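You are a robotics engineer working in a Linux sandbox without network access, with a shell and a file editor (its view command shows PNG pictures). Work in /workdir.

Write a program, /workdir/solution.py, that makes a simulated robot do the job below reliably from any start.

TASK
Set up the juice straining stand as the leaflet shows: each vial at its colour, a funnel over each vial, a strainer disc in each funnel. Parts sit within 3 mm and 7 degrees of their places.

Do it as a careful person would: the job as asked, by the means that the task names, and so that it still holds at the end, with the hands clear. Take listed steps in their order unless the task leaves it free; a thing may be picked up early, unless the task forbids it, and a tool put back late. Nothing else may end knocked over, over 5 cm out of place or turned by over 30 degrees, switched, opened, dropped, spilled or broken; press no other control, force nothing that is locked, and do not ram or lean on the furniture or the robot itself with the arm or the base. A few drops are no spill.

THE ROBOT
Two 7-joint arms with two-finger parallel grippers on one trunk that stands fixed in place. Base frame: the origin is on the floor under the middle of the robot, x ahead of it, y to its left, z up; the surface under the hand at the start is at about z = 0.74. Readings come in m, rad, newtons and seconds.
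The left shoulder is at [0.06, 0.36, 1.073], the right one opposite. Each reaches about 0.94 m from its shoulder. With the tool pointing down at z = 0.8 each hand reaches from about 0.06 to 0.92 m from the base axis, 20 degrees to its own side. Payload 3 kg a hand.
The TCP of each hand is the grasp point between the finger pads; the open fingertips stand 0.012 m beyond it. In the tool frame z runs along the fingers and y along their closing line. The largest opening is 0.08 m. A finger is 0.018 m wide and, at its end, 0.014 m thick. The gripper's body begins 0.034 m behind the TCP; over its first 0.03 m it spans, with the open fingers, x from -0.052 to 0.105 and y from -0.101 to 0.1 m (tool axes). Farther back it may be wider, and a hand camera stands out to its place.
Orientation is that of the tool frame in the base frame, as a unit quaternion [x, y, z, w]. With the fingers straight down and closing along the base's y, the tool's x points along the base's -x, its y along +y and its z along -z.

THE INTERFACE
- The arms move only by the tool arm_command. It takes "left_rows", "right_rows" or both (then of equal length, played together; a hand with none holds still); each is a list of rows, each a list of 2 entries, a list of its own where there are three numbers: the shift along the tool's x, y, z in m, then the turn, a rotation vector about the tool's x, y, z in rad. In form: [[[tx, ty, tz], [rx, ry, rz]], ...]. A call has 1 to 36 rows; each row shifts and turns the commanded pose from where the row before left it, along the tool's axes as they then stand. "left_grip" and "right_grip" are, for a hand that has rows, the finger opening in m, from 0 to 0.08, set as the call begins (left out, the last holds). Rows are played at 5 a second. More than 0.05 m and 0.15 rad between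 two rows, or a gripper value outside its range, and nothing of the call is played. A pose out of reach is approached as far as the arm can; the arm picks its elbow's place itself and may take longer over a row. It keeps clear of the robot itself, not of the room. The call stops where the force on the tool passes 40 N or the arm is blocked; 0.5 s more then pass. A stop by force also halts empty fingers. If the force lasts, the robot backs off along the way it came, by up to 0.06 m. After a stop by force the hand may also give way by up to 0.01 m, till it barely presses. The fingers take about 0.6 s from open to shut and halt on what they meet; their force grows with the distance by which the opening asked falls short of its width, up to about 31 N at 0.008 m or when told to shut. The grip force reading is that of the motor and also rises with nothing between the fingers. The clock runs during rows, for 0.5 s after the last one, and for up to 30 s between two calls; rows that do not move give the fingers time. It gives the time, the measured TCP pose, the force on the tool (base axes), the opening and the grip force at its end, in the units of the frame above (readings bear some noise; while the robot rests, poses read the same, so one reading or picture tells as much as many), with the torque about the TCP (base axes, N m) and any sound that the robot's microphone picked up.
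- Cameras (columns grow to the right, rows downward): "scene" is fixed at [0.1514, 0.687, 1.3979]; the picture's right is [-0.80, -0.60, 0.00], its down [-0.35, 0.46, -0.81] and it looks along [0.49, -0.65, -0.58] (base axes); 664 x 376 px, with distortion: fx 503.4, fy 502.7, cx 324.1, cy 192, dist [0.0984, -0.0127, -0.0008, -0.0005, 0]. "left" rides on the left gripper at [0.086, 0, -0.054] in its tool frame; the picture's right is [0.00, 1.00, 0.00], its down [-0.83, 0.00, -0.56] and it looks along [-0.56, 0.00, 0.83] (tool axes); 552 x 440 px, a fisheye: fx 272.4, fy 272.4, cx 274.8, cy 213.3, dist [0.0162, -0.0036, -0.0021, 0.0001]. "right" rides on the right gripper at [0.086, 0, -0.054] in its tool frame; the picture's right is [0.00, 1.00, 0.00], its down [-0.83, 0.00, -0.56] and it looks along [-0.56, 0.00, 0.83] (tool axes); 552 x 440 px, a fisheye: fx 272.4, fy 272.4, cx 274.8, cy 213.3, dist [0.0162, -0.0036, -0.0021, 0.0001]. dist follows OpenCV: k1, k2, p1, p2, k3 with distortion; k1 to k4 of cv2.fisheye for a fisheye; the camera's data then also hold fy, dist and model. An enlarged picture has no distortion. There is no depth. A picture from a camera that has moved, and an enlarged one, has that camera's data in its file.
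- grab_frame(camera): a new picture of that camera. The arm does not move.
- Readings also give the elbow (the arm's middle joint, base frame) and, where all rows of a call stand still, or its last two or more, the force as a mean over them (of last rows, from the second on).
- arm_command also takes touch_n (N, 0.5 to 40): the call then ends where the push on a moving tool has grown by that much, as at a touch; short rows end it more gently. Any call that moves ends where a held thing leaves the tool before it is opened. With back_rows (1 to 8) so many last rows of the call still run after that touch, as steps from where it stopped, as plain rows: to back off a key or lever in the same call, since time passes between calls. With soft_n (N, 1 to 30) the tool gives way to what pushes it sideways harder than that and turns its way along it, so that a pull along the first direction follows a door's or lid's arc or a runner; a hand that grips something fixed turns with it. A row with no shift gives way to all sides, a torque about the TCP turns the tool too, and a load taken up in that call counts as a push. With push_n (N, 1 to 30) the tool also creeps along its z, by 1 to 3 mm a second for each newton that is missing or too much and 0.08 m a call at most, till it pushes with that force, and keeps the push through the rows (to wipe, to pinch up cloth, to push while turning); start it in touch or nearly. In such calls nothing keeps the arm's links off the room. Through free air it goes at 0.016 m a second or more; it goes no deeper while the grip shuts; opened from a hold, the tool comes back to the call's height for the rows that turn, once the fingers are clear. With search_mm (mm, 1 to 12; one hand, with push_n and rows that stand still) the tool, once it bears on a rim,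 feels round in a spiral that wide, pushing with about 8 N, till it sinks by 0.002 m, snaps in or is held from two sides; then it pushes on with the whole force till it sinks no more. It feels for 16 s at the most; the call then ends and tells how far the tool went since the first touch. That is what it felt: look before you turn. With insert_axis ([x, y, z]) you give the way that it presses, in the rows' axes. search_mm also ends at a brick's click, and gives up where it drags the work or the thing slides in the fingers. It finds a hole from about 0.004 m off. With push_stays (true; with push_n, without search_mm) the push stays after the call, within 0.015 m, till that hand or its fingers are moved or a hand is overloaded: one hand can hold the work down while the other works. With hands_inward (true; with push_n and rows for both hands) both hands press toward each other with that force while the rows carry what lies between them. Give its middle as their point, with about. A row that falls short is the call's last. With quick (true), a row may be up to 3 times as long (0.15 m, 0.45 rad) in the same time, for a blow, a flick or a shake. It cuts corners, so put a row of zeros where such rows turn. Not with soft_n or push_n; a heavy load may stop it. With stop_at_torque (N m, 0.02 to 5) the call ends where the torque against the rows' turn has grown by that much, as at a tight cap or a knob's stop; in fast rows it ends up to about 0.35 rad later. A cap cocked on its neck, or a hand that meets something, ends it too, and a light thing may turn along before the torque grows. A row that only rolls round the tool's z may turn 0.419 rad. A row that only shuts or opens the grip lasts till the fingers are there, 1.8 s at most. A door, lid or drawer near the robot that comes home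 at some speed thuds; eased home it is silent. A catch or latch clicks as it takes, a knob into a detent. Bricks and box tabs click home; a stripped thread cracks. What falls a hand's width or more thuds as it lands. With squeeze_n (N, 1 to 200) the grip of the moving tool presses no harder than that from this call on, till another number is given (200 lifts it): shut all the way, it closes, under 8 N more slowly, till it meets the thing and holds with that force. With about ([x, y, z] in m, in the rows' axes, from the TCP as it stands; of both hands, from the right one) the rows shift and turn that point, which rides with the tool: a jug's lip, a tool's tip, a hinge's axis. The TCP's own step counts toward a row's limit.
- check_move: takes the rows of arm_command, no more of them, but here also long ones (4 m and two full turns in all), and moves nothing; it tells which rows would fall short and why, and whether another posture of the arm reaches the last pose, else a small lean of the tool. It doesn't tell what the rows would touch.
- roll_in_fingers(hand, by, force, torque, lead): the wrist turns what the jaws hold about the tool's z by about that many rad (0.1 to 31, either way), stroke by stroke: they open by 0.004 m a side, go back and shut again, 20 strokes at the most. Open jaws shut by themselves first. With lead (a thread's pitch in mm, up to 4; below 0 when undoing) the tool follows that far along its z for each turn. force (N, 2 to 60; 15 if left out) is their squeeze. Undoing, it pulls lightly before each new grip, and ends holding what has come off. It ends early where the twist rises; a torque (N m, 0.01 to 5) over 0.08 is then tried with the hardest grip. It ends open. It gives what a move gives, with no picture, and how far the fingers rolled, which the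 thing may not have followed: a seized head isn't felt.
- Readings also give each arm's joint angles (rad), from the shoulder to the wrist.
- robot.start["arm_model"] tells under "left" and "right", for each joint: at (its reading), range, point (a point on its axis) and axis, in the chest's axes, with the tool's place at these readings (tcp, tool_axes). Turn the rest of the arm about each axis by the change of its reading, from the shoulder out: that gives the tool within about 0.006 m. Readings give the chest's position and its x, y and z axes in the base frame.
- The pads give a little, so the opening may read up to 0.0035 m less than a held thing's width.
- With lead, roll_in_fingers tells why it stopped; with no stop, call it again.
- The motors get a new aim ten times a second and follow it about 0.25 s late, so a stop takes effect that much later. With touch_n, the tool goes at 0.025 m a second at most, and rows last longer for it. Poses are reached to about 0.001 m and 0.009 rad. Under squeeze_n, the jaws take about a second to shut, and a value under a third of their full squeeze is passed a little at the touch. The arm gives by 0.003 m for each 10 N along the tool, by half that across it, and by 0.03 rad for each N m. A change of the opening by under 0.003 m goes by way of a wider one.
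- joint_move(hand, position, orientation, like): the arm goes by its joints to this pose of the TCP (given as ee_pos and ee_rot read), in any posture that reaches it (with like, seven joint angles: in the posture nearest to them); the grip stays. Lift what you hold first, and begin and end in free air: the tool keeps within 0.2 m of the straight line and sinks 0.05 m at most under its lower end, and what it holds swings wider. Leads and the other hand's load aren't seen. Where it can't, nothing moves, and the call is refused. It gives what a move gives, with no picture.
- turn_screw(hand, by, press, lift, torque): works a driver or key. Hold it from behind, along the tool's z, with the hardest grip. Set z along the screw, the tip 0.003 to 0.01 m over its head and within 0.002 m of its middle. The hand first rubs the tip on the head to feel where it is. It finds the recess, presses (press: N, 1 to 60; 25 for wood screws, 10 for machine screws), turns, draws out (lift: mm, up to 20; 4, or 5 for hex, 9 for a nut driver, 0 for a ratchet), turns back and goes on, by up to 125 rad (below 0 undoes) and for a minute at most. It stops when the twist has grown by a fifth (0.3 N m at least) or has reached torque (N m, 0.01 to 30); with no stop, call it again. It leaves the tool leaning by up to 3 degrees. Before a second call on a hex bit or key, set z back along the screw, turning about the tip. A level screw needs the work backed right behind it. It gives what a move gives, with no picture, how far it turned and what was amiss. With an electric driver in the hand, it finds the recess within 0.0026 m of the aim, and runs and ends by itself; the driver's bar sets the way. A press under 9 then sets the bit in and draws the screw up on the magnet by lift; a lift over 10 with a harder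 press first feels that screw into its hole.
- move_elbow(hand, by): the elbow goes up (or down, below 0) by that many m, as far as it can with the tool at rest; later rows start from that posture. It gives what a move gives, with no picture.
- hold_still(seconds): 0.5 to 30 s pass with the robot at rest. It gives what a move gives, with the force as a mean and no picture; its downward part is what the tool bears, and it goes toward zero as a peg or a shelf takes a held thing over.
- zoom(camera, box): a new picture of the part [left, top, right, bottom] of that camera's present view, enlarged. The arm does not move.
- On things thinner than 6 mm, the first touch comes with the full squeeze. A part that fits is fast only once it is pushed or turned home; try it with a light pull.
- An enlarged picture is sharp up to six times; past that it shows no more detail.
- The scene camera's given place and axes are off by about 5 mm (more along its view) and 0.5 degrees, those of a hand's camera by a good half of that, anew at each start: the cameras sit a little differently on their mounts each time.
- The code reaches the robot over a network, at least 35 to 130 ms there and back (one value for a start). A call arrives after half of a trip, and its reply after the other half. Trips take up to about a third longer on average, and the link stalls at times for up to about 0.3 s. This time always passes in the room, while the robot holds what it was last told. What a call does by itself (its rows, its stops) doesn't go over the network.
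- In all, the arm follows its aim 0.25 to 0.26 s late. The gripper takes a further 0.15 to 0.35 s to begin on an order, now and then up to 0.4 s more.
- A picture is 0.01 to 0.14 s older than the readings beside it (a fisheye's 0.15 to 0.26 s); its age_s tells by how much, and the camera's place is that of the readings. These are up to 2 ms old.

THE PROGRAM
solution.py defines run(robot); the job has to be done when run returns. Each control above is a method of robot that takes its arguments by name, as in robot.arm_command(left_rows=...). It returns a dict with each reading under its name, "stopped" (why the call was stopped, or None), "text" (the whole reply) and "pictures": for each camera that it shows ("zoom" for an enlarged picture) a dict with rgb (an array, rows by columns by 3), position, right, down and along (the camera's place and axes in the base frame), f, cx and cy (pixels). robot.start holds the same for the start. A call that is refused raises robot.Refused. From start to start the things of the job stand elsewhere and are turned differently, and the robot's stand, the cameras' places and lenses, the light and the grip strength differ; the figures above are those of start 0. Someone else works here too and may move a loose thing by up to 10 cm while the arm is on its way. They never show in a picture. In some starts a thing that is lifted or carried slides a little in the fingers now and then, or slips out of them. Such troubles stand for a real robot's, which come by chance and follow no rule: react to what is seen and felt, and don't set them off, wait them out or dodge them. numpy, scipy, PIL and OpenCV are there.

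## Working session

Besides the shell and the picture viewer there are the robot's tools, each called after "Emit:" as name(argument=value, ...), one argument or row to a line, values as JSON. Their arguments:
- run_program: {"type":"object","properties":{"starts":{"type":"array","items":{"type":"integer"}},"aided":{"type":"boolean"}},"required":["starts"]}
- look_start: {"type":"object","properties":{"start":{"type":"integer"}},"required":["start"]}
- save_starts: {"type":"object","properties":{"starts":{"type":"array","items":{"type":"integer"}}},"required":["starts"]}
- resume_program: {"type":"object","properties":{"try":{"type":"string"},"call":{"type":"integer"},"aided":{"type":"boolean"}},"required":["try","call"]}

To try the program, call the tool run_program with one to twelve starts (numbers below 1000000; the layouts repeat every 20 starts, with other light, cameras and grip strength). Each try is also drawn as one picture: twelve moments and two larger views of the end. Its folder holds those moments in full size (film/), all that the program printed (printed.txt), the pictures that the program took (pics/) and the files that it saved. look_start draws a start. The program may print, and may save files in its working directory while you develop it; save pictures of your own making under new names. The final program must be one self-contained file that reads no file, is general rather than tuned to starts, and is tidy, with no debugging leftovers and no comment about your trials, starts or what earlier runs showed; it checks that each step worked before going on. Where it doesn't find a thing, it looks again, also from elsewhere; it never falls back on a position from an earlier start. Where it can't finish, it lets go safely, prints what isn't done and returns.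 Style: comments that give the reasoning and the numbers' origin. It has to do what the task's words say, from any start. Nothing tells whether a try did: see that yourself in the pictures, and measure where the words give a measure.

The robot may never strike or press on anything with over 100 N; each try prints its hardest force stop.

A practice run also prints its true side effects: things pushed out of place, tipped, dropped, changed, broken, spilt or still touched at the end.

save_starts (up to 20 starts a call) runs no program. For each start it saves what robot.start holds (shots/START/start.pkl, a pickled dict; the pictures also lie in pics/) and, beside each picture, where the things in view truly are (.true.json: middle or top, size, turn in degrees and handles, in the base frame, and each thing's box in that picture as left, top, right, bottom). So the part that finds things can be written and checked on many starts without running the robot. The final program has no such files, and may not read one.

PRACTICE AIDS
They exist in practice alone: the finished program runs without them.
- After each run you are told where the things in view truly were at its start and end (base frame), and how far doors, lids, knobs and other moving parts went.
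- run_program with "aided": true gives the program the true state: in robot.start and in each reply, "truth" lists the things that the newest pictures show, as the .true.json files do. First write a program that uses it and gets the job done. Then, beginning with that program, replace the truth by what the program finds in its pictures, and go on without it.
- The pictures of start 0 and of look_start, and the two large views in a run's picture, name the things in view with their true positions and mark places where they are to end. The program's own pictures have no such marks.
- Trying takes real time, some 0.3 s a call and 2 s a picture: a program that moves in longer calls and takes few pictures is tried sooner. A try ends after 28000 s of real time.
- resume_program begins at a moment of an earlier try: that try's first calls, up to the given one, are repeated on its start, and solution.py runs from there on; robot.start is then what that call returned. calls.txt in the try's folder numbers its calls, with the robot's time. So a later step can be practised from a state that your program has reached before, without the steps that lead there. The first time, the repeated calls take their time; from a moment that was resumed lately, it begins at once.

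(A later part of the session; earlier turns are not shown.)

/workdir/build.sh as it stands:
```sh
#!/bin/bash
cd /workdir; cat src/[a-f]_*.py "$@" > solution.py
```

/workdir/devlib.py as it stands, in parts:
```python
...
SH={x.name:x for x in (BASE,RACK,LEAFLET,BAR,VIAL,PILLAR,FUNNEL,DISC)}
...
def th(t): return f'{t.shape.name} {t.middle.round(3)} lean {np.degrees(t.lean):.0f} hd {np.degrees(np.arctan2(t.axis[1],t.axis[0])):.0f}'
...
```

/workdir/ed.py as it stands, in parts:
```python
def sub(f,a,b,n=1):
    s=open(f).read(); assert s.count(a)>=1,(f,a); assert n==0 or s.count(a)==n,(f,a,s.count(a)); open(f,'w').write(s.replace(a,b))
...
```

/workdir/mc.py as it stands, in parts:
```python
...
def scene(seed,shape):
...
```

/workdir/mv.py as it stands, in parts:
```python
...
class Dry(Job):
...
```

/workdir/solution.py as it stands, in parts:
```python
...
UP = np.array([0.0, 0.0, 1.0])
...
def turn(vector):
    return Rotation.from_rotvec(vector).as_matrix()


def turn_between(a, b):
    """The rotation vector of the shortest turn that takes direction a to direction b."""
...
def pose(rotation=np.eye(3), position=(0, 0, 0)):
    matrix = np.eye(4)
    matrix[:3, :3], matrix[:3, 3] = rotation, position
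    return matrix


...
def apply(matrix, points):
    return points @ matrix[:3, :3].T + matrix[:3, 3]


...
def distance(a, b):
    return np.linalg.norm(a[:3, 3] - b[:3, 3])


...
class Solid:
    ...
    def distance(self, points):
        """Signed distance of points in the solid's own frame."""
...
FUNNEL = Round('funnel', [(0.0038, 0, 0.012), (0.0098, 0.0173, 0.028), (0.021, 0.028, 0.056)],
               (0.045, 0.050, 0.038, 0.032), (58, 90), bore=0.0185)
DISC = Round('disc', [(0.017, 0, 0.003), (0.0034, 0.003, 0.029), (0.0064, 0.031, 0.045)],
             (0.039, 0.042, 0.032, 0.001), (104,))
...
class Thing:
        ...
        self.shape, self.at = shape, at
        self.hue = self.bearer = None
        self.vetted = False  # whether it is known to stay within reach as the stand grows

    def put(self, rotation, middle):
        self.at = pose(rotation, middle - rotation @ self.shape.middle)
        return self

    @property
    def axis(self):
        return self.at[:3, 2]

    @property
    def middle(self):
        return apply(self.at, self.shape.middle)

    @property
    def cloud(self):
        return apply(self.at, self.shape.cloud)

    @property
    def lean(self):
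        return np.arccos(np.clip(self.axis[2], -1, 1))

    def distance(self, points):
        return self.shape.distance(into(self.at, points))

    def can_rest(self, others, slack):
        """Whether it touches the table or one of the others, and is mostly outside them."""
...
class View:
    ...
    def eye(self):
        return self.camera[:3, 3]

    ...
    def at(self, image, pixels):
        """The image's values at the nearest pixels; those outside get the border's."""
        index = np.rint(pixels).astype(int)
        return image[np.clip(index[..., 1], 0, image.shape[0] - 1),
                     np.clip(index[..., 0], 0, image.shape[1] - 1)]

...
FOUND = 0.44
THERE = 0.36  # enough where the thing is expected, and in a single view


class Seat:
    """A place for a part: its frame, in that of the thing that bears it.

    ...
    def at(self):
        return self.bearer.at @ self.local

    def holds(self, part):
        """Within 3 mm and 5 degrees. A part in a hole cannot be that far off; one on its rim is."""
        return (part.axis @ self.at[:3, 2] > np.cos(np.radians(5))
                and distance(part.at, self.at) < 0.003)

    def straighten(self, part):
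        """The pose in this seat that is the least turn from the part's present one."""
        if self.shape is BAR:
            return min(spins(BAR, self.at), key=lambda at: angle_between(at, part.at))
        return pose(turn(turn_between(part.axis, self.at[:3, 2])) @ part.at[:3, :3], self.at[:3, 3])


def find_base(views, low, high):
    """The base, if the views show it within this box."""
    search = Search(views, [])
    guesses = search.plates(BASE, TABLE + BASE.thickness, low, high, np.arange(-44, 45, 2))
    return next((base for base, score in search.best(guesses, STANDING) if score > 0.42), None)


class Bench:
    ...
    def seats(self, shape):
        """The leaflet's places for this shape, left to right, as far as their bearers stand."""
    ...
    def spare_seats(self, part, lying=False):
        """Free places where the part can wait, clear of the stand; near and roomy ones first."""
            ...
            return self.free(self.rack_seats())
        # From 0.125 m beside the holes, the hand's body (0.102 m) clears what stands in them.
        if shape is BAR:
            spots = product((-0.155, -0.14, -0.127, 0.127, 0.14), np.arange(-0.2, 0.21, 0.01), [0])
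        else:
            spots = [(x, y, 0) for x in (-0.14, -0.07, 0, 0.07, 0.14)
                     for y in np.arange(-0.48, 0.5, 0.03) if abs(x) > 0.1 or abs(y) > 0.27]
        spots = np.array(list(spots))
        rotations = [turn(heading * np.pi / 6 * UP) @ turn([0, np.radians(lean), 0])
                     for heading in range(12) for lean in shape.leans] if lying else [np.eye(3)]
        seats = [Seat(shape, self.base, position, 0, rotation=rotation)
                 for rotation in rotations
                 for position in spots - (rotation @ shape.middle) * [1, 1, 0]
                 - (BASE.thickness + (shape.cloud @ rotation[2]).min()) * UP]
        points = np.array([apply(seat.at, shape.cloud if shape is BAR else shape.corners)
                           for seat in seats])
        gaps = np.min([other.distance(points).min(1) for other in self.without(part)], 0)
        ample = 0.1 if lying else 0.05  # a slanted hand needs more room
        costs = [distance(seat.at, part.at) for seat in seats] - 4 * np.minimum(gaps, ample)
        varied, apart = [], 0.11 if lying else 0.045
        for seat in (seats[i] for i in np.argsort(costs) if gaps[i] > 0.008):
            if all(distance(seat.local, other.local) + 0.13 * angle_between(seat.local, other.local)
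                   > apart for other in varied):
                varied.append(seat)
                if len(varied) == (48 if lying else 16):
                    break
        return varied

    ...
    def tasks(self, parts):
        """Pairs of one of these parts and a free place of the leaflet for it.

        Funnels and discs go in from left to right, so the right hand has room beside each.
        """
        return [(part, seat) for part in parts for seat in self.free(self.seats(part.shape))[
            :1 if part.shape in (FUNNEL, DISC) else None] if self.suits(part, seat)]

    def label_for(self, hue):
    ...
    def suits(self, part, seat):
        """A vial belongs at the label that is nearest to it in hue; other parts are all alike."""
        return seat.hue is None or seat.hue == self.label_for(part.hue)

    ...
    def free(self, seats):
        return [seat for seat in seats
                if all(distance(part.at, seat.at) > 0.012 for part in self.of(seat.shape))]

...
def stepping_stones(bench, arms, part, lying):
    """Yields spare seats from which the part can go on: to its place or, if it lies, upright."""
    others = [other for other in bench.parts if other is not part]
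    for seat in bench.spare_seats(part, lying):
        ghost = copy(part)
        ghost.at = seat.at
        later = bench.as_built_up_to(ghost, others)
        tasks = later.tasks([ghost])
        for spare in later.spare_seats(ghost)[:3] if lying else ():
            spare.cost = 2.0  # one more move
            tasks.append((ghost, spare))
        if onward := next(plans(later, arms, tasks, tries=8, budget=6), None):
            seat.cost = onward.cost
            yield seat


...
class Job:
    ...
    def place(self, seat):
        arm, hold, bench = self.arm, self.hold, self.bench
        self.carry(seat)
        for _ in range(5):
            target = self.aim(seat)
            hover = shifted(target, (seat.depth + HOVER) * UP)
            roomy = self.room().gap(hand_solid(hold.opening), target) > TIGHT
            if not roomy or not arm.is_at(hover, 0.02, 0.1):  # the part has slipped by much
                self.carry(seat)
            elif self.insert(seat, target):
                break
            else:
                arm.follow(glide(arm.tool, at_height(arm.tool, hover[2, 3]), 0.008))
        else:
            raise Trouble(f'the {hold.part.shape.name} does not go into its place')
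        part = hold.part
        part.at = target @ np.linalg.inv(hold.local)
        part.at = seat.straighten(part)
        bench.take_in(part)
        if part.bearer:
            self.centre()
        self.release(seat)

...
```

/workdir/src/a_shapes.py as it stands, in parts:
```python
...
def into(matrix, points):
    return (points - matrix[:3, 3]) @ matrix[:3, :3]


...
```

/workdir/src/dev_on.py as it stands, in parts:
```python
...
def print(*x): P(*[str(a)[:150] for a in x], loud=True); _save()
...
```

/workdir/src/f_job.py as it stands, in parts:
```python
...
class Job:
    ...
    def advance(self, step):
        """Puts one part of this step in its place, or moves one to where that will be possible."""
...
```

View /workdir/view/a.png

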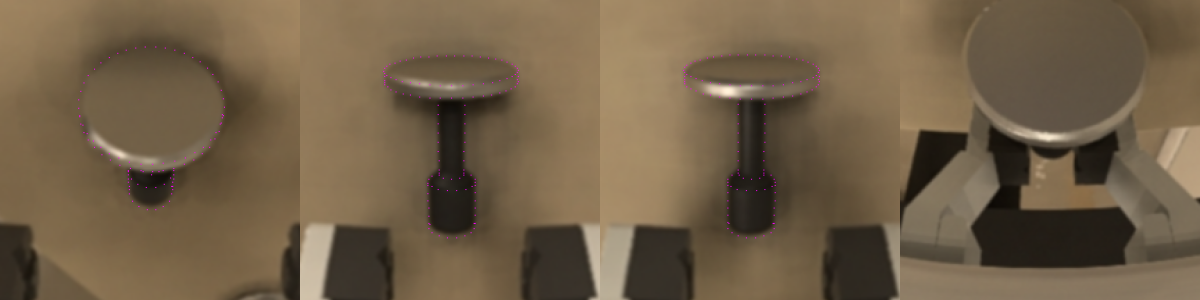

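```bash
cd /workdir; export OMP_NUM_THREADS=1 OPENBLAS_NUM_THREADS=1; cat > e19.py <<'EOF'
from ed import *
sub(D,"""THERE = 0.36  # enough where the thing is expected, and in a single view
""","""THERE = 0.36  # enough where the thing is expected, and in a single view
# Over the table the hand cannot tilt far enough to stand a fallen disc upright. Let go at this
# lean (degrees) it tips onto its foot, since its centre of mass is over the foot up to 47 degrees.
TIPPING = 35
""")
sub(D,'''    def holds(self, part):''','''    @property
    def tips(self):
        return self.shape is DISC and 0 < self.local[2, 2] < 0.99

    def outcome(self, at):
        """The pose in which a part comes to rest that is let go at this one."""
        if not self.tips:
            return at
        cloud, rotation = apply(at, self.shape.cloud), turn(turn_between(at[:3, 2], UP))
        pivot = cloud[cloud[:, 2].argmin()]
        return pose(rotation, pivot - rotation @ pivot) @ at

    def holds(self, part):''')
sub(D,'''    @property
    def tips(self):
        return self.shape is DISC and 0 < self.local[2, 2] < 0.99

''','')
sub(D,"        if not self.tips:\n","        if self.shape is not DISC or at[2, 2] < 0.7:\n")
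sub(D,"""        rotations = [turn(heading * np.pi / 6 * UP) @ turn([0, np.radians(lean), 0])
                     for heading in range(12) for lean in shape.leans] if lying else [np.eye(3)]
""","""        leans = shape.leans if lying else [TIPPING] * is_fallen_disc(part)
        rotations = [turn(heading * np.pi / 6 * UP) @ turn([0, np.radians(lean), 0])
                     for heading in range(12) for lean in leans] or [np.eye(3)]
""")
sub(D,"ample = 0.1 if lying else","ample = 0.1 if leans else")
sub(D,"0.11 if lying else","0.11 if leans else")
sub(D,"(48 if lying else","(48 if leans else")
sub(D,"def find_base(views, low, high):",'''def is_fallen_disc(part):
    return part.shape is DISC and bool(part.lean > np.radians(60))


def find_base(views, low, high):''')
sub(D,"""        return [(part, seat) for part in parts for seat in self.free(self.seats(part.shape))[
            :1 if part.shape in (FUNNEL, DISC) else None] if self.suits(part, seat)]
""","""        return [(part, seat) for part in parts if not is_fallen_disc(part)
                for seat in self.free(self.seats(part.shape))[
                    :1 if part.shape in (FUNNEL, DISC) else None] if self.suits(part, seat)]
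""")
sub(E,"""        ghost.at = seat.at
        later""","""        ghost.at = seat.outcome(seat.at)
        if distance(ghost.at, part.at) < 0.02 and ghost.axis @ part.axis > 0.95 and lying:
            continue  # this is how it lies now
        later""")
sub(E,"later.spare_seats(ghost)[:3]","later.spare_seats(ghost)[:6 if part.shape is DISC else 3]")
sub(F,"        part.at = seat.straighten(part)\n        bench.take_in","        part.at = seat.outcome(seat.straighten(part))\n        bench.take_in")
EOF
python e19.py; ./build.sh; awk 'length>100' solution.py; cat mc.py; cat mv.py; cat src/dev_drop.py
```

```text
from devlib import *
def arms_for(s,B,side):
    class R: start=pickle.load(open(f'/workdir/shots/{s%20}/start.pkl','rb'))
    A=[Arm(R,'left'),Arm(R,'right')]
    for a in A:
        T=a.rest(B.wall) if a.side!=side else pose(DOWNWARD,(max(B.base.middle[0]-.05,.42),B.base.middle[1]+.1*side,.95))
        a.joints=a.foresee(a.home,glide(a.home_tool,T,.05))[0]; a.tool=T
    return A
def scene(seed,shape):
    rng=np.random.default_rng(seed); s=int(rng.integers(20)); B,_=load_bench(s)
    for sh in STEPS[:STEPS.index(shape)+1]:
        n=NEEDED[sh] if sh is not shape else int(rng.integers(NEEDED[sh]))
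        for _ in range(n):
            T=B.tasks(B.loose(sh)); T.sort(key=lambda t:-t[0].lean.round(0)); p,seat=T[0 if T[0][0].lean>.3 else rng.integers(len(T))]; p.at=seat.at; B.note_seat(p)
    part=B.loose(shape)[0]; src=part.middle; dst=B.tasks([part])[0][1].at[:3,3]; B.parts.remove(part)
    for p in B.loose(BAR):
        if abs(into(B.base.at,p.middle)[0])<.125: p.at=B.base.at@pose(position=(-.14,0,-.009))
    while True:
        u=rng.uniform(0,1.3); P=src+min(u,1)*(dst-src)+rng.normal(0,.06,3)
        lean=rng.choice({VIAL:[90]*19+[180],PILLAR:[90],FUNNEL:[58]*5+[90]*4+[180],DISC:[104]}[shape])
        part.put(turn(rng.uniform(0,7)*UP)@turn([0,np.radians(lean),0]),P); part.at=shifted(part.at,(TABLE-part.cloud[:,2].min())*UP)
        if B.base.distance(np.r_[part.middle[:2],.75][None])[0]<-.005: part.at=shifted(part.at,.0212*UP)
        if min(t.distance(part.cloud).min() for t in B.things)>0 and part.cloud[:,0].min()>B.area[0][0]+.01: break
    B.parts.append(part)
    return s,B,part,arms_for(s,B,1 if shape in(VIAL,PILLAR) else -1)
def rescue(B,A,part):
    if P:=next(plans(B,A,B.tasks([part])),None): return 'direct',P
    for lying in (False,True):
        seats=list(stepping_stones(B,A,part,lying)) if can_be_picked(Room(B,B.without(part)),A,part) else []
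        if P:=next(plans(B,A,[(part,x) for x in seats]),None): return ('lay' if lying else 'spare'),P
    if P:=next(pushes(B,A,part,[]),None): return 'push',P
    return f'NONE seats {len(seats)}',None
if __name__=='__main__':
    shape=SH[sys.argv[1]]
    for seed in range(int(sys.argv[2]),int(sys.argv[3])):
        s,B,part,A=scene(seed,shape); t=time.time(); r,P=rescue(B,A,part)
        o='' if P is None else f'{P[0].name} {yt(P[2])} {(P[3]-P[2])[:2,3]}' if r=='push' else f'{P.arm.name} {yt(P.pick)}>{yt(P.path[-1])} g{P.gap*1e3:.0f}'
        print(seed,f'L{s}',len(B.placed(shape)),into(B.base.at,part.middle),th(part).split('lean')[1],r,o,f'{time.time()-t:.0f}s',flush=True)
"""Kinematic Monte-Carlo of 'someone moved the next part'."""
from devlib import *
from mc import arms_for
class Dry(Job):
    def __init__(s,B,n,side): s.bench=B; s.n=n; s.side=side; s.arms=arms_for(n,B,side); s.arm=s.hold=s.scene=None; s.failed=[]; s.refuted=[]; s.log=[]
    def choose(s,tasks): return next(plans(s.bench,s.arms,tasks),None)
    def pick(s,plan): s.plan=plan
    def place(s,seat):
        p=s.plan.hold.part; p.at=seat.at; s.bench.note_seat(p); s.log.append('seat' if p.bearer else 'lay' if p.lean>.3 else 'spare'); s.arms=arms_for(s.n,s.bench,s.plan.arm.side)
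    def push(s,part):
        P=next(pushes(s.bench,s.arms,part,[]),None)
        if P:
            d=(P[3]-P[2])[:3,3]; part.at=shifted(part.at,d-.005*unit(d)); s.log.append(f'push{(d[:2]*1e3).round()}{yt(P[2])}'); s.arms=arms_for(s.n,s.bench,P[0].side)
        return bool(P)
def scene(seed,shape,topple):
    rng=np.random.default_rng(seed); s=seed%20; B,_=load_bench(s)
    for sh in STEPS[:STEPS.index(shape)+1]:
        n=NEEDED[sh] if sh is not shape else int(rng.integers(NEEDED[sh]))
        for _ in range(n):
            T=B.tasks(B.loose(sh)); T.sort(key=lambda t:-t[0].lean.round(0)); p,seat=T[0 if T[0][0].lean>.3 else rng.integers(len(T))]; p.at=seat.at; B.note_seat(p)
    L=[p for p in B.loose(shape) if p.cloud[:,2].min()<TABLE+.003]
    if not L: return None
    part=L[rng.integers(len(L))]; at=part.at
    if shape is BAR and s in(7,10,17,18): at=B.base.at@pose(position=(-.14,.05,-.009))
    for _ in range(200):
        a=rng.uniform(0,2*np.pi); part.at=shifted(at,rng.uniform(.06,.1)*np.array([np.cos(a),np.sin(a),0]))
        if topple:
            part.put(turn(rng.uniform(0,7)*UP)@turn([0,np.radians(rng.choice(shape.leans)),0]),part.middle); part.at=shifted(part.at,(TABLE-part.cloud[:,2].min())*UP)
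        if min(t.distance(part.cloud).min() for t in B.without(part))>.008 and part.cloud[:,0].min()>B.area[0][0]+.005 and part.cloud[:,1].min()>B.area[0][1] and into(B.leaflet.at,part.middle)[2]>0 or 0: return s,B,part
    return None
if __name__=='__main__':
    shape=SH[sys.argv[1]]; topple=int(sys.argv[2])
    for seed in (range(int(sys.argv[3]),int(sys.argv[4])) if len(sys.argv)==5 else map(int,sys.argv[4:])):
        r=scene(seed,shape,topple)
        if not r: continue
        s,B,part=r; J=Dry(B,s,1 if part.middle[1]>B.base.middle[1] else -1); t=time.time(); o=f'{seed} L{s} {th(part)}'
        try:
            for _ in range(10):
                if not B.loose(shape) or part.bearer: break
                J.advance(shape)
        except Trouble as e: pass
        print('ok  ' if part.bearer else 'FAIL',o,' '.join(J.log),f'{time.time()-t:.0f}s',flush=True)


# practice only: opens the fingers during a carry, to exercise the recovery
_RNG = []
@_wrap(Job, 'carry')
def _(old, self, seat):
    if not _RNG: _RNG.append(np.random.default_rng(int(abs(self.bench.base.middle[0]) * 1e7) % 100000))
    rng = _RNG[0]; part = self.hold.part; self.drops = getattr(self, 'drops', 0)
    if self.drops < 5 and rng.random() < {VIAL: .3, PILLAR: .4, BAR: .5, FUNNEL: .3, DISC: .25}[part.shape] and (path := self.way_to(seat)):
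        self.drops += 1; k = int(rng.uniform(.15, .95) * len(path)); arm = self.arm
        arm.follow(path[:k + 1]); P('DROP', part.shape.name, 'at', (arm.tool @ np.linalg.inv(self.hold.local))[:3, 3].round(3), loud=True)
        arm.command(rows_along(arm.tool, path[k + 1:k + 4]) + [STILL], min(.08, arm.width + .008)); arm.grip(0)
        self.scene = arm.tool[:3, 3]; self.check_grip()
    old(self, seat)
```

```bash
cd /workdir; export OMP_NUM_THREADS=1 OPENBLAS_NUM_THREADS=1; sed -i "s/p.at=seat.at; s.bench.note_seat(p); s.log.append('seat' if p.bearer else 'lay' if p.lean>.3 else 'spare')/p.at=seat.outcome(seat.at); s.bench.note_seat(p); s.log.append(('seat' if p.bearer else 'lay' if p.lean>.3 else 'spare')+f'[{s.plan.hold.width*1e3:.0f} {yt(s.plan.pick)}>{yt(s.plan.path[-1])}]')/" mv.py
cat > t69.py <<'EOF'
from devlib import *
import mc,mv
shape=SH[sys.argv[1]]
for seed in range(int(sys.argv[2]),int(sys.argv[3])):
    s,B,part,A=mc.scene(seed,shape); J=mv.Dry(B,s,-1); t=time.time(); o=f'{seed} L{s} {into(B.base.at,part.middle)} {th(part).split("lean")[1]}'
    J.bench.loose=lambda sh:[part] if not part.bearer else []
    try:
        for _ in range(6):
            if part.bearer: break
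            J.advance(shape)
    except Trouble as e: pass
    print('ok  ' if part.bearer else 'FAIL',o,' '.join(J.log),f'{time.time()-t:.0f}s',flush=True)
EOF
(timeout 500 python t69.py disc 0 25 > /tmp/a.txt & timeout 500 python t69.py disc 25 50 > /tmp/b.txt; wait); cat /tmp/a.txt /tmp/b.txt | sed 's/seat\[13[^]]*\]/seat/'
```

```text
FAIL 0 L17 [-0.013 -0.131  0.012]  104 hd -14  45s
ok   1 L9 [-0.067 -0.29  -0.009]  104 hd -59 lay[34 -59/-10>-0/-10] spare[13 -0/38>12/-32] seat 26s
ok   2 L16 [-0.028 -0.429 -0.009]  104 hd 60 lay[34 60/-0>120/-0] spare[13 120/45>159/-33] seat 28s
ok   3 L16 [-0.142 -0.136 -0.009]  104 hd 46 spare[13 -134/-10>-102/60] seat 3s
FAIL 4 L14 [ 0.066  0.036 -0.009]  104 hd -77 push[-8. 34.]-167/-22 16s
ok   5 L13 [-0.065 -0.176 -0.009]  104 hd 94 lay[34 -84/38>150/38] spare[13 -30/30>-30/-39] seat 19s
ok   6 L8 [ 0.072  0.109 -0.009]  104 hd 21 spare[13 -159/-20>168/50] seat 2s
FAIL 7 L18 [-0.027 -0.058  0.012]  104 hd 86 push[ -2. -35.]176/50 push[ 2. 35.]176/50 push[ -2. -35.]176/50 push[ 2. 35.]176/50 push[ -2. -35.]176/50 push[ 2. 35.]176/50 79s
FAIL 8 L14 [-0.002 -0.021  0.012]  104 hd 170  4s
ok   9 L8 [-0.12  -0.35  -0.009]  104 hd 2 spare[34 2/45>-60/-24] seat 3s
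ok   10 L15 [-0.162 -0.233 -0.009]  104 hd 91 spare[13 91/38>60/-31] seat 4s
ok   11 L2 [-0.091  0.136 -0.009]  104 hd 142 spare[13 -38/-20>12/50] seat 3s
ok   12 L12 [-0.081 -0.009 -0.009]  104 hd 8 lay[34 8/-10>90/-10] spare[13 -90/-20>-102/50] seat 28s
ok   13 L17 [-0.1   -0.374 -0.009]  104 hd -48 spare[13 132/-10>102/60] seat 4s
ok   14 L3 [-0.144 -0.118 -0.009]  104 hd -2 lay[13 -2/-0>-90/-0] spare[13 90/-20>120/49] seat 24s
FAIL 15 L18 [ 0.065 -0.113 -0.009]  104 hd -173  10s
ok   16 L10 [-0.051 -0.412 -0.009]  104 hd -94 spare[13 -94/30>-18/-40] seat 4s
ok   17 L14 [-0.076 -0.096 -0.009]  104 hd 161 spare[13 161/38>90/-31] seat 3s
FAIL 18 L17 [ 0.081  0.052 -0.009]  104 hd -65 push[ 3. 35.]175/-12 push[ 3. 35.]175/-12 push[-15.  32.]-170/0 push[ 15. -32.]10/35 push[-15.  32.]-170/0 push[ 15. -32.]10/35 85s
ok   19 L11 [-0.034  0.094  0.012]  104 hd 12 lay[34 12/-30>90/-30] spare[13 -90/-20>-120/49] seat 25s
ok   20 L17 [-0.112 -0.26  -0.009]  104 hd -103 lay[34 77/0>90/0] spare[13 90/-10>120/59] seat 27s
ok   21 L6 [-0.061 -0.215 -0.009]  104 hd -90 lay[34 87/-10>120/-10] spare[13 -60/30>-78/-40] seat 27s
ok   25 L10 [ 0.134  0.117 -0.009]  104 hd 8 lay[34 -172/10>-120/10] spare[13 60/38>60/-31] seat 29s
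FAIL 26 L17 [ 0.022 -0.065  0.012]  104 hd -139  8s
ok   27 L0 [-0.105 -0.242 -0.009]  104 hd 73 spare[13 -107/-10>-180/59] seat 4s
ok   28 L13 [-0.102  0.068 -0.009]  104 hd 35 lay[34 -145/20>-150/20] spare[13 -150/-10>-138/60] seat 20s
ok   29 L18 [-0.141 -0.034 -0.009]  104 hd -162 spare[13 18/-20>120/49] seat 3s
ok   30 L2 [-0.079 -0.248 -0.009]  104 hd 2 lay[13 -1/0>-0/0] spare[13 -0/30>-48/-40] seat 22s
ok   31 L10 [-0.059 -0.328 -0.009]  104 hd 35 lay[34 35/-0>-60/-0] spare[13 -60/30>-18/-40] seat 24s
FAIL 32 L17 [ 0.061 -0.031 -0.009]  104 hd -139 push[ 16. -83.]-169/-22 push[-11. -33.]161/-12 push[-3. 15.]-169/-22 push[  7. -34.]-169/-22 push[  7. -34.]-169/-22 lay[34 41/38>86/38] 266s
ok   33 L17 [-0.135 -0.323 -0.009]  104 hd 162 spare[13 162/45>5/-40] seat 8s
ok   34 L1 [-0.117 -0.084 -0.009]  104 hd -178 spare[13 -178/30>78/-40] seat 5s
ok   35 L2 [-0.153 -0.377 -0.009]  104 hd -34 spare[13 -34/30>-48/-40] seat 4s
ok   36 L7 [-0.084  0.046 -0.009]  104 hd 80 push[ 6. 34.]-10/-12 push[ 6. 34.]-10/-12 push[ 6. 34.]-10/-12 push[15. 84.]-10/-12 spare[13 -100/-20>-102/50] seat 49s
ok   37 L3 [-0.092  0.093 -0.009]  104 hd -20 lay[34 -20/-0>-0/0] spare[13 180/-20>-155/53] seat 23s
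ok   38 L4 [-0.106 -0.092 -0.009]  104 hd 30 lay[34 30/-0>-60/-0] spare[13 -60/30>-78/-40] seat 25s
ok   39 L19 [-0.089 -0.126 -0.009]  104 hd -167 spare[13 -167/30>-48/-40] seat 4s
ok   40 L11 [-0.087 -0.248 -0.009]  104 hd -104 spare[13 76/-10>102/60] seat 3s
```

```bash
cd /workdir && ls && cat build.sh && cat src/dev_on.py && cat src/dev_drop.py && wc -l src/*
```

```text
benches
build.sh
cases.py
devlib.py
e1.py
e10.py
e11.py
e12.py
e13.py
e14.py
e15.py
e16.py
e17.py
e18.py
e19.py
e2.py
e3.py
e4.py
e5.py
e6.py
e7.py
e8.py
e9.py
ed.py
g1.py
g2.py
g3.py
geo.py
lint.py
mc.py
montage.py
mv.py
pics
runs
shots
solution.py
src
src_v1
src_v2
src_v3
src_v4
src_v5
src_v6
src_v7
start0
t1.py
t10.py
t11.py
t12.py
t13.py
t14.py
t15.py
t16.py
t17.py
t18.py
t19.py
t2.py
t20.py
t21.py
t22.py
t23.py
t24.py
t24b.py
t25.py
t25v.py
t26.py
t27.py
t28.py
t29.py
t3.py
t30.py
t31.py
t32.py
t33.py
t34.py
t35.py
t36.py
t37.py
t38.py
t39.py
t4.py
t40.py
t41.py
t42.py
t43.py
t44.py
t45.py
t46.py
t47.py
t48.py
t49.py
t5.py
t50.py
t51.py
t52.py
t53.py
t54.py
t55.py
t56.py
t57.py
t58.py
t59.py
t6.py
t60.py
t61.py
t62.py
t63.py
t64.py
t65.py
t66.py
t67.py
t68.py
t69.py
t7.py
t8.py
t9.py
tr16.py
truth.py
view
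x143.pkl
x5.pkl
#!/bin/bash
cd /workdir; cat src/[a-f]_*.py "$@" > solution.py


import pickle as _pk, time as _time, sys as _sys, builtins as _bi
np.set_printoptions(precision=4, suppress=True, linewidth=220)
_LOG = []; _T = [0]; _JOB = []; _M = [None]; _F = open('dbg.txt', 'w'); _T0 = _time.time()
def P(*x, loud=False):
    _bi.print(f'{_T[0]:6.1f}', *x, file=_F, flush=True)
    if loud: _bi.print(f'{_T[0]:.0f}', *x, flush=True)
def print(*x): P(*[str(a)[:150] for a in x], loud=True); _save()
def _yt(T): return f'{np.degrees(np.arctan2(-T[0,1],T[1,1])):.0f}/{np.degrees(np.arctan2(T[2,0],-T[2,2])):.0f}'
def _mm(v): return '(' + ' '.join(f'{x*1e3:.1f}' for x in v) + ')'
def _th(t): return f'{t.shape.name} {t.middle.round(3)} lean {np.degrees(t.lean):.0f} hd {np.degrees(np.arctan2(t.axis[1],t.axis[0])):.0f}'
_L = open('log.pkl', 'wb')
def _save(): _L.flush()
def _wrap(cls, name):
    def deco(f):
        old = getattr(cls, name); setattr(cls, name, lambda *a, **k: f(old, *a, **k)); return f
    return deco
@_wrap(Arm, 'read')
def _(old, self, reply): old(self, reply); _T[0] = reply['time_s']; self.reply = reply
@_wrap(Job, '__init__')
def _(old, self, robot): old(self, robot); _JOB.append(self)
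@_wrap(View, '__init__')
def _(old, self, picture, mount, opening):
    old(self, picture, mount, opening); self.n = len(_LOG); j = _JOB[0]
    _LOG.append(0); _pk.dump(dict(pic=dict(picture), opening=opening, mount=mount.error, cam=[a.mount for a in j.arms].index(mount), t=_T[0], hues=list(j.bench.label_hues), arm=j.arm and j.arm.name,
        arms=[(a.name, a.tool.copy(), a.joints.copy()) for a in j.arms],
        things=[(t.shape.name, t.at.copy(), t.hue, t.bearer is not None) for t in j.bench.things], held=[(j.hold.part.shape.name, j.hold.local.copy())] if j.hold else []), _L)
_match = match
def match(*a, **k): _M[0] = _match(*a, **k); return _M[0]
@_wrap(Bench, 'refit')
def _(old, self, thing, views, *a, **k):
    m = thing.middle; r = old(self, thing, views, *a, **k)
    if thing in self.things and (r is False or _M[0][0] < .5 and r or np.linalg.norm(thing.middle - m) > .002):
        P('refit', _th(thing), _mm(thing.middle - m), f'sc {_M[0][0]:.2f} sh {_M[0][1]:.2f}', r, [v.n for v in views][-6:], 'placed' if thing.bearer else '')
    return r
@_wrap(Bench, 'admit')
def _(old, self, part, views):
    old(self, part, views); P('admit', _th(part), part in self.parts, '' if part.hue is None else f'hue {np.degrees(part.hue):.0f}', 'placed' if part.bearer else '')
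@_wrap(Bench, 'suspects')
def _(old, self, views, *a):
    t = _time.time(); r = old(self, views, *a)
    if self.lacking(): P('suspects', a, f'{_time.time()-t:.0f}s views', [v.n for v in views], *[f'\n         {_th(g)} {s:.2f}' for g, s in r])
    return r
@_wrap(Bench, 'identify')
def _(old, self, guess, views):
    t = _time.time(); r = old(self, guess, views); P('identify', _th(guess), '->', _th(r[0]), f'{r[1]:.2f}', [v.n for v in views], f'{_time.time()-t:.0f}s', loud=True); return r
@_wrap(Job, 'find_parts')
def _(old, self, views):
    old(self, views); b = self.bench
    P('found; lack', [s.name for s in b.lacking()], 'base', b.base.middle, 'rack', bool(b.rack), 'leaflet', bool(b.leaflet), f'real {_time.time()-_T0:.0f}'); _save()
@_wrap(Job, 'choose')
def _(old, self, tasks):
    t = _time.time(); plan = old(self, tasks)
    if plan: P('plan', _th(plan.hold.part), plan.arm.name, f'gap {plan.gap*1e3:.0f} {_yt(plan.pick)}>{_yt(plan.path[-1])} to', plan.seat.at[:3, 3].round(3), 'draw', _mm(plan.draw), f'{_time.time()-t:.0f}s')
    else: P('no plan for', [_th(p) for p in {p for p, _ in tasks}], f'{_time.time()-t:.0f}s')
    return plan
@_wrap(Arm, 'can_follow')
def _(old, self, path):
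    r = old(self, path)
    if not r: P('  refused', self.name, path[-1][:3, 3].round(3), _yt(path[-1]))
    return r
@_wrap(Arm, 'feel')
def _(old, self, target, step, force):
    r = old(self, target, step, force)
    P('  feel', force, _mm(self.tool[:3, 3] - target[:3, 3]), f'{angle_between(self.tool,target)*1e3:.0f}mr F', r[self.name + '_wrist_force'], 'w', self.width, (r['stopped'] or '').split(': ')[-1][:44]); return r
@_wrap(Arm, 'command')
def _(old, self, rows, grip=None, **k):
    r = old(self, rows, grip, **k)
    if 'search_mm' in k: P('  spiral', (r['stopped'] or '')[:200], loud=False)
    elif r['stopped'] and 'touch_n' not in k: P('  STOP', self.name, self.tool[:3, 3].round(3), r['stopped'][:200], self.joints, r[self.name + '_elbow'], 'F', r[self.name + '_wrist_force'])
    if 'sound' in r and r['sound']: P('  sound', r['sound'])
    return r
@_wrap(Job, 'measure_held')
def _(old, self, view):
    local = self.hold.local; old(self, view); d = np.linalg.inv(self.hold.local) @ local
    P('  held', f'view {view.n} sc {_match(self.hold.part,[view])[0]:.2f} slip', _mm(d[:3, 3]), np.degrees(Rotation.from_matrix(d[:3, :3]).as_rotvec()).round(1), 'w', self.arm.width)
@_wrap(Job, 'place')
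def _(old, self, seat):
    part = self.hold.part; old(self, seat); P('placed', part.shape.name, _mm(part.at[:3, 3] - seat.at[:3, 3]), 'view', len(_LOG) - 1)
@_wrap(Job, 'centre')
def _(old, self):
    t = self.arm.tool; old(self); b = self.bench; part = self.hold.part
    P('  centre', f'sc {_M[0][0]:.2f} sh {_M[0][1]:.2f} off', _mm(b.off_centre(part)), 'moved', _mm((self.arm.tool - t)[:3, 3]), 'base', b.base.middle)
@_wrap(Job, 'inspect')
def _(old, self):
    n = len(_LOG); old(self); b = self.bench
    P('inspect', n, len(_LOG), *[p.shape.name[0] + _mm(off_centre(p, b.base.at)[:2]) for s in (BAR, FUNNEL, DISC) for p in sorted(b.placed(s), key=lambda p: -p.middle[1])], loud=bool(b.placed(DISC)))
@_wrap(Job, 'push')
def _(old, self, part):
    P('push?', _th(part)); t = _time.time(); r = old(self, part); P('push', _th(part), r, loud=True); return r
@_wrap(Job, 'reach')
def _(old, self, arm, part, approach, opening, planned):
    if opening == 0: P('  push start', arm.name, planned[:3, 3].round(3), _yt(planned))
    return old(self, arm, part, approach, opening, planned)
@_wrap(Job, 'set_aside')
def _(old, self, part):
    P('aside?', _th(part)); s = _th(part); r = old(self, part); P('aside', s, '->', _th(part), r, loud=True); return r
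_tell = tell_ends
def tell_ends(part, views, others):
    a = part.axis; _tell(part, views, others)
    if a @ part.axis < 0: P('flipped', _th(part), loud=True)
_run = run
def run(robot):
    try: _run(robot)
    finally: P('end', f'real {_time.time()-_T0:.0f}', loud=True); _save()


# practice only: opens the fingers during a carry, to exercise the recovery
_RNG = []
@_wrap(Job, 'carry')
def _(old, self, seat):
    if not _RNG: _RNG.append(np.random.default_rng(int(abs(self.bench.base.middle[0]) * 1e7) % 100000))
    rng = _RNG[0]; part = self.hold.part; self.drops = getattr(self, 'drops', 0)
    if self.drops < 5 and rng.random() < {VIAL: .3, PILLAR: .4, BAR: .5, FUNNEL: .3, DISC: .25}[part.shape] and (path := self.way_to(seat)):
        self.drops += 1; k = int(rng.uniform(.15, .95) * len(path)); arm = self.arm
        arm.follow(path[:k + 1]); P('DROP', part.shape.name, 'at', (arm.tool @ np.linalg.inv(self.hold.local))[:3, 3].round(3), loud=True)
        arm.command(rows_along(arm.tool, path[k + 1:k + 4]) + [STILL], min(.08, arm.width + .008)); arm.grip(0)
        self.scene = arm.tool[:3, 3]; self.check_grip()
    old(self, seat)
   345 src/a_shapes.py
   500 src/b_vision.py
   182 src/c_motion.py
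   344 src/d_bench.py
    14 src/dev_drop.py
    12 src/dev_extra.py
     1 src/dev_off.py
   106 src/dev_on.py
    27 src/dev_survey.py
   415 src/e_plan.py
    54 src/explib.py
   522 src/f_job.py
  2522 total
```

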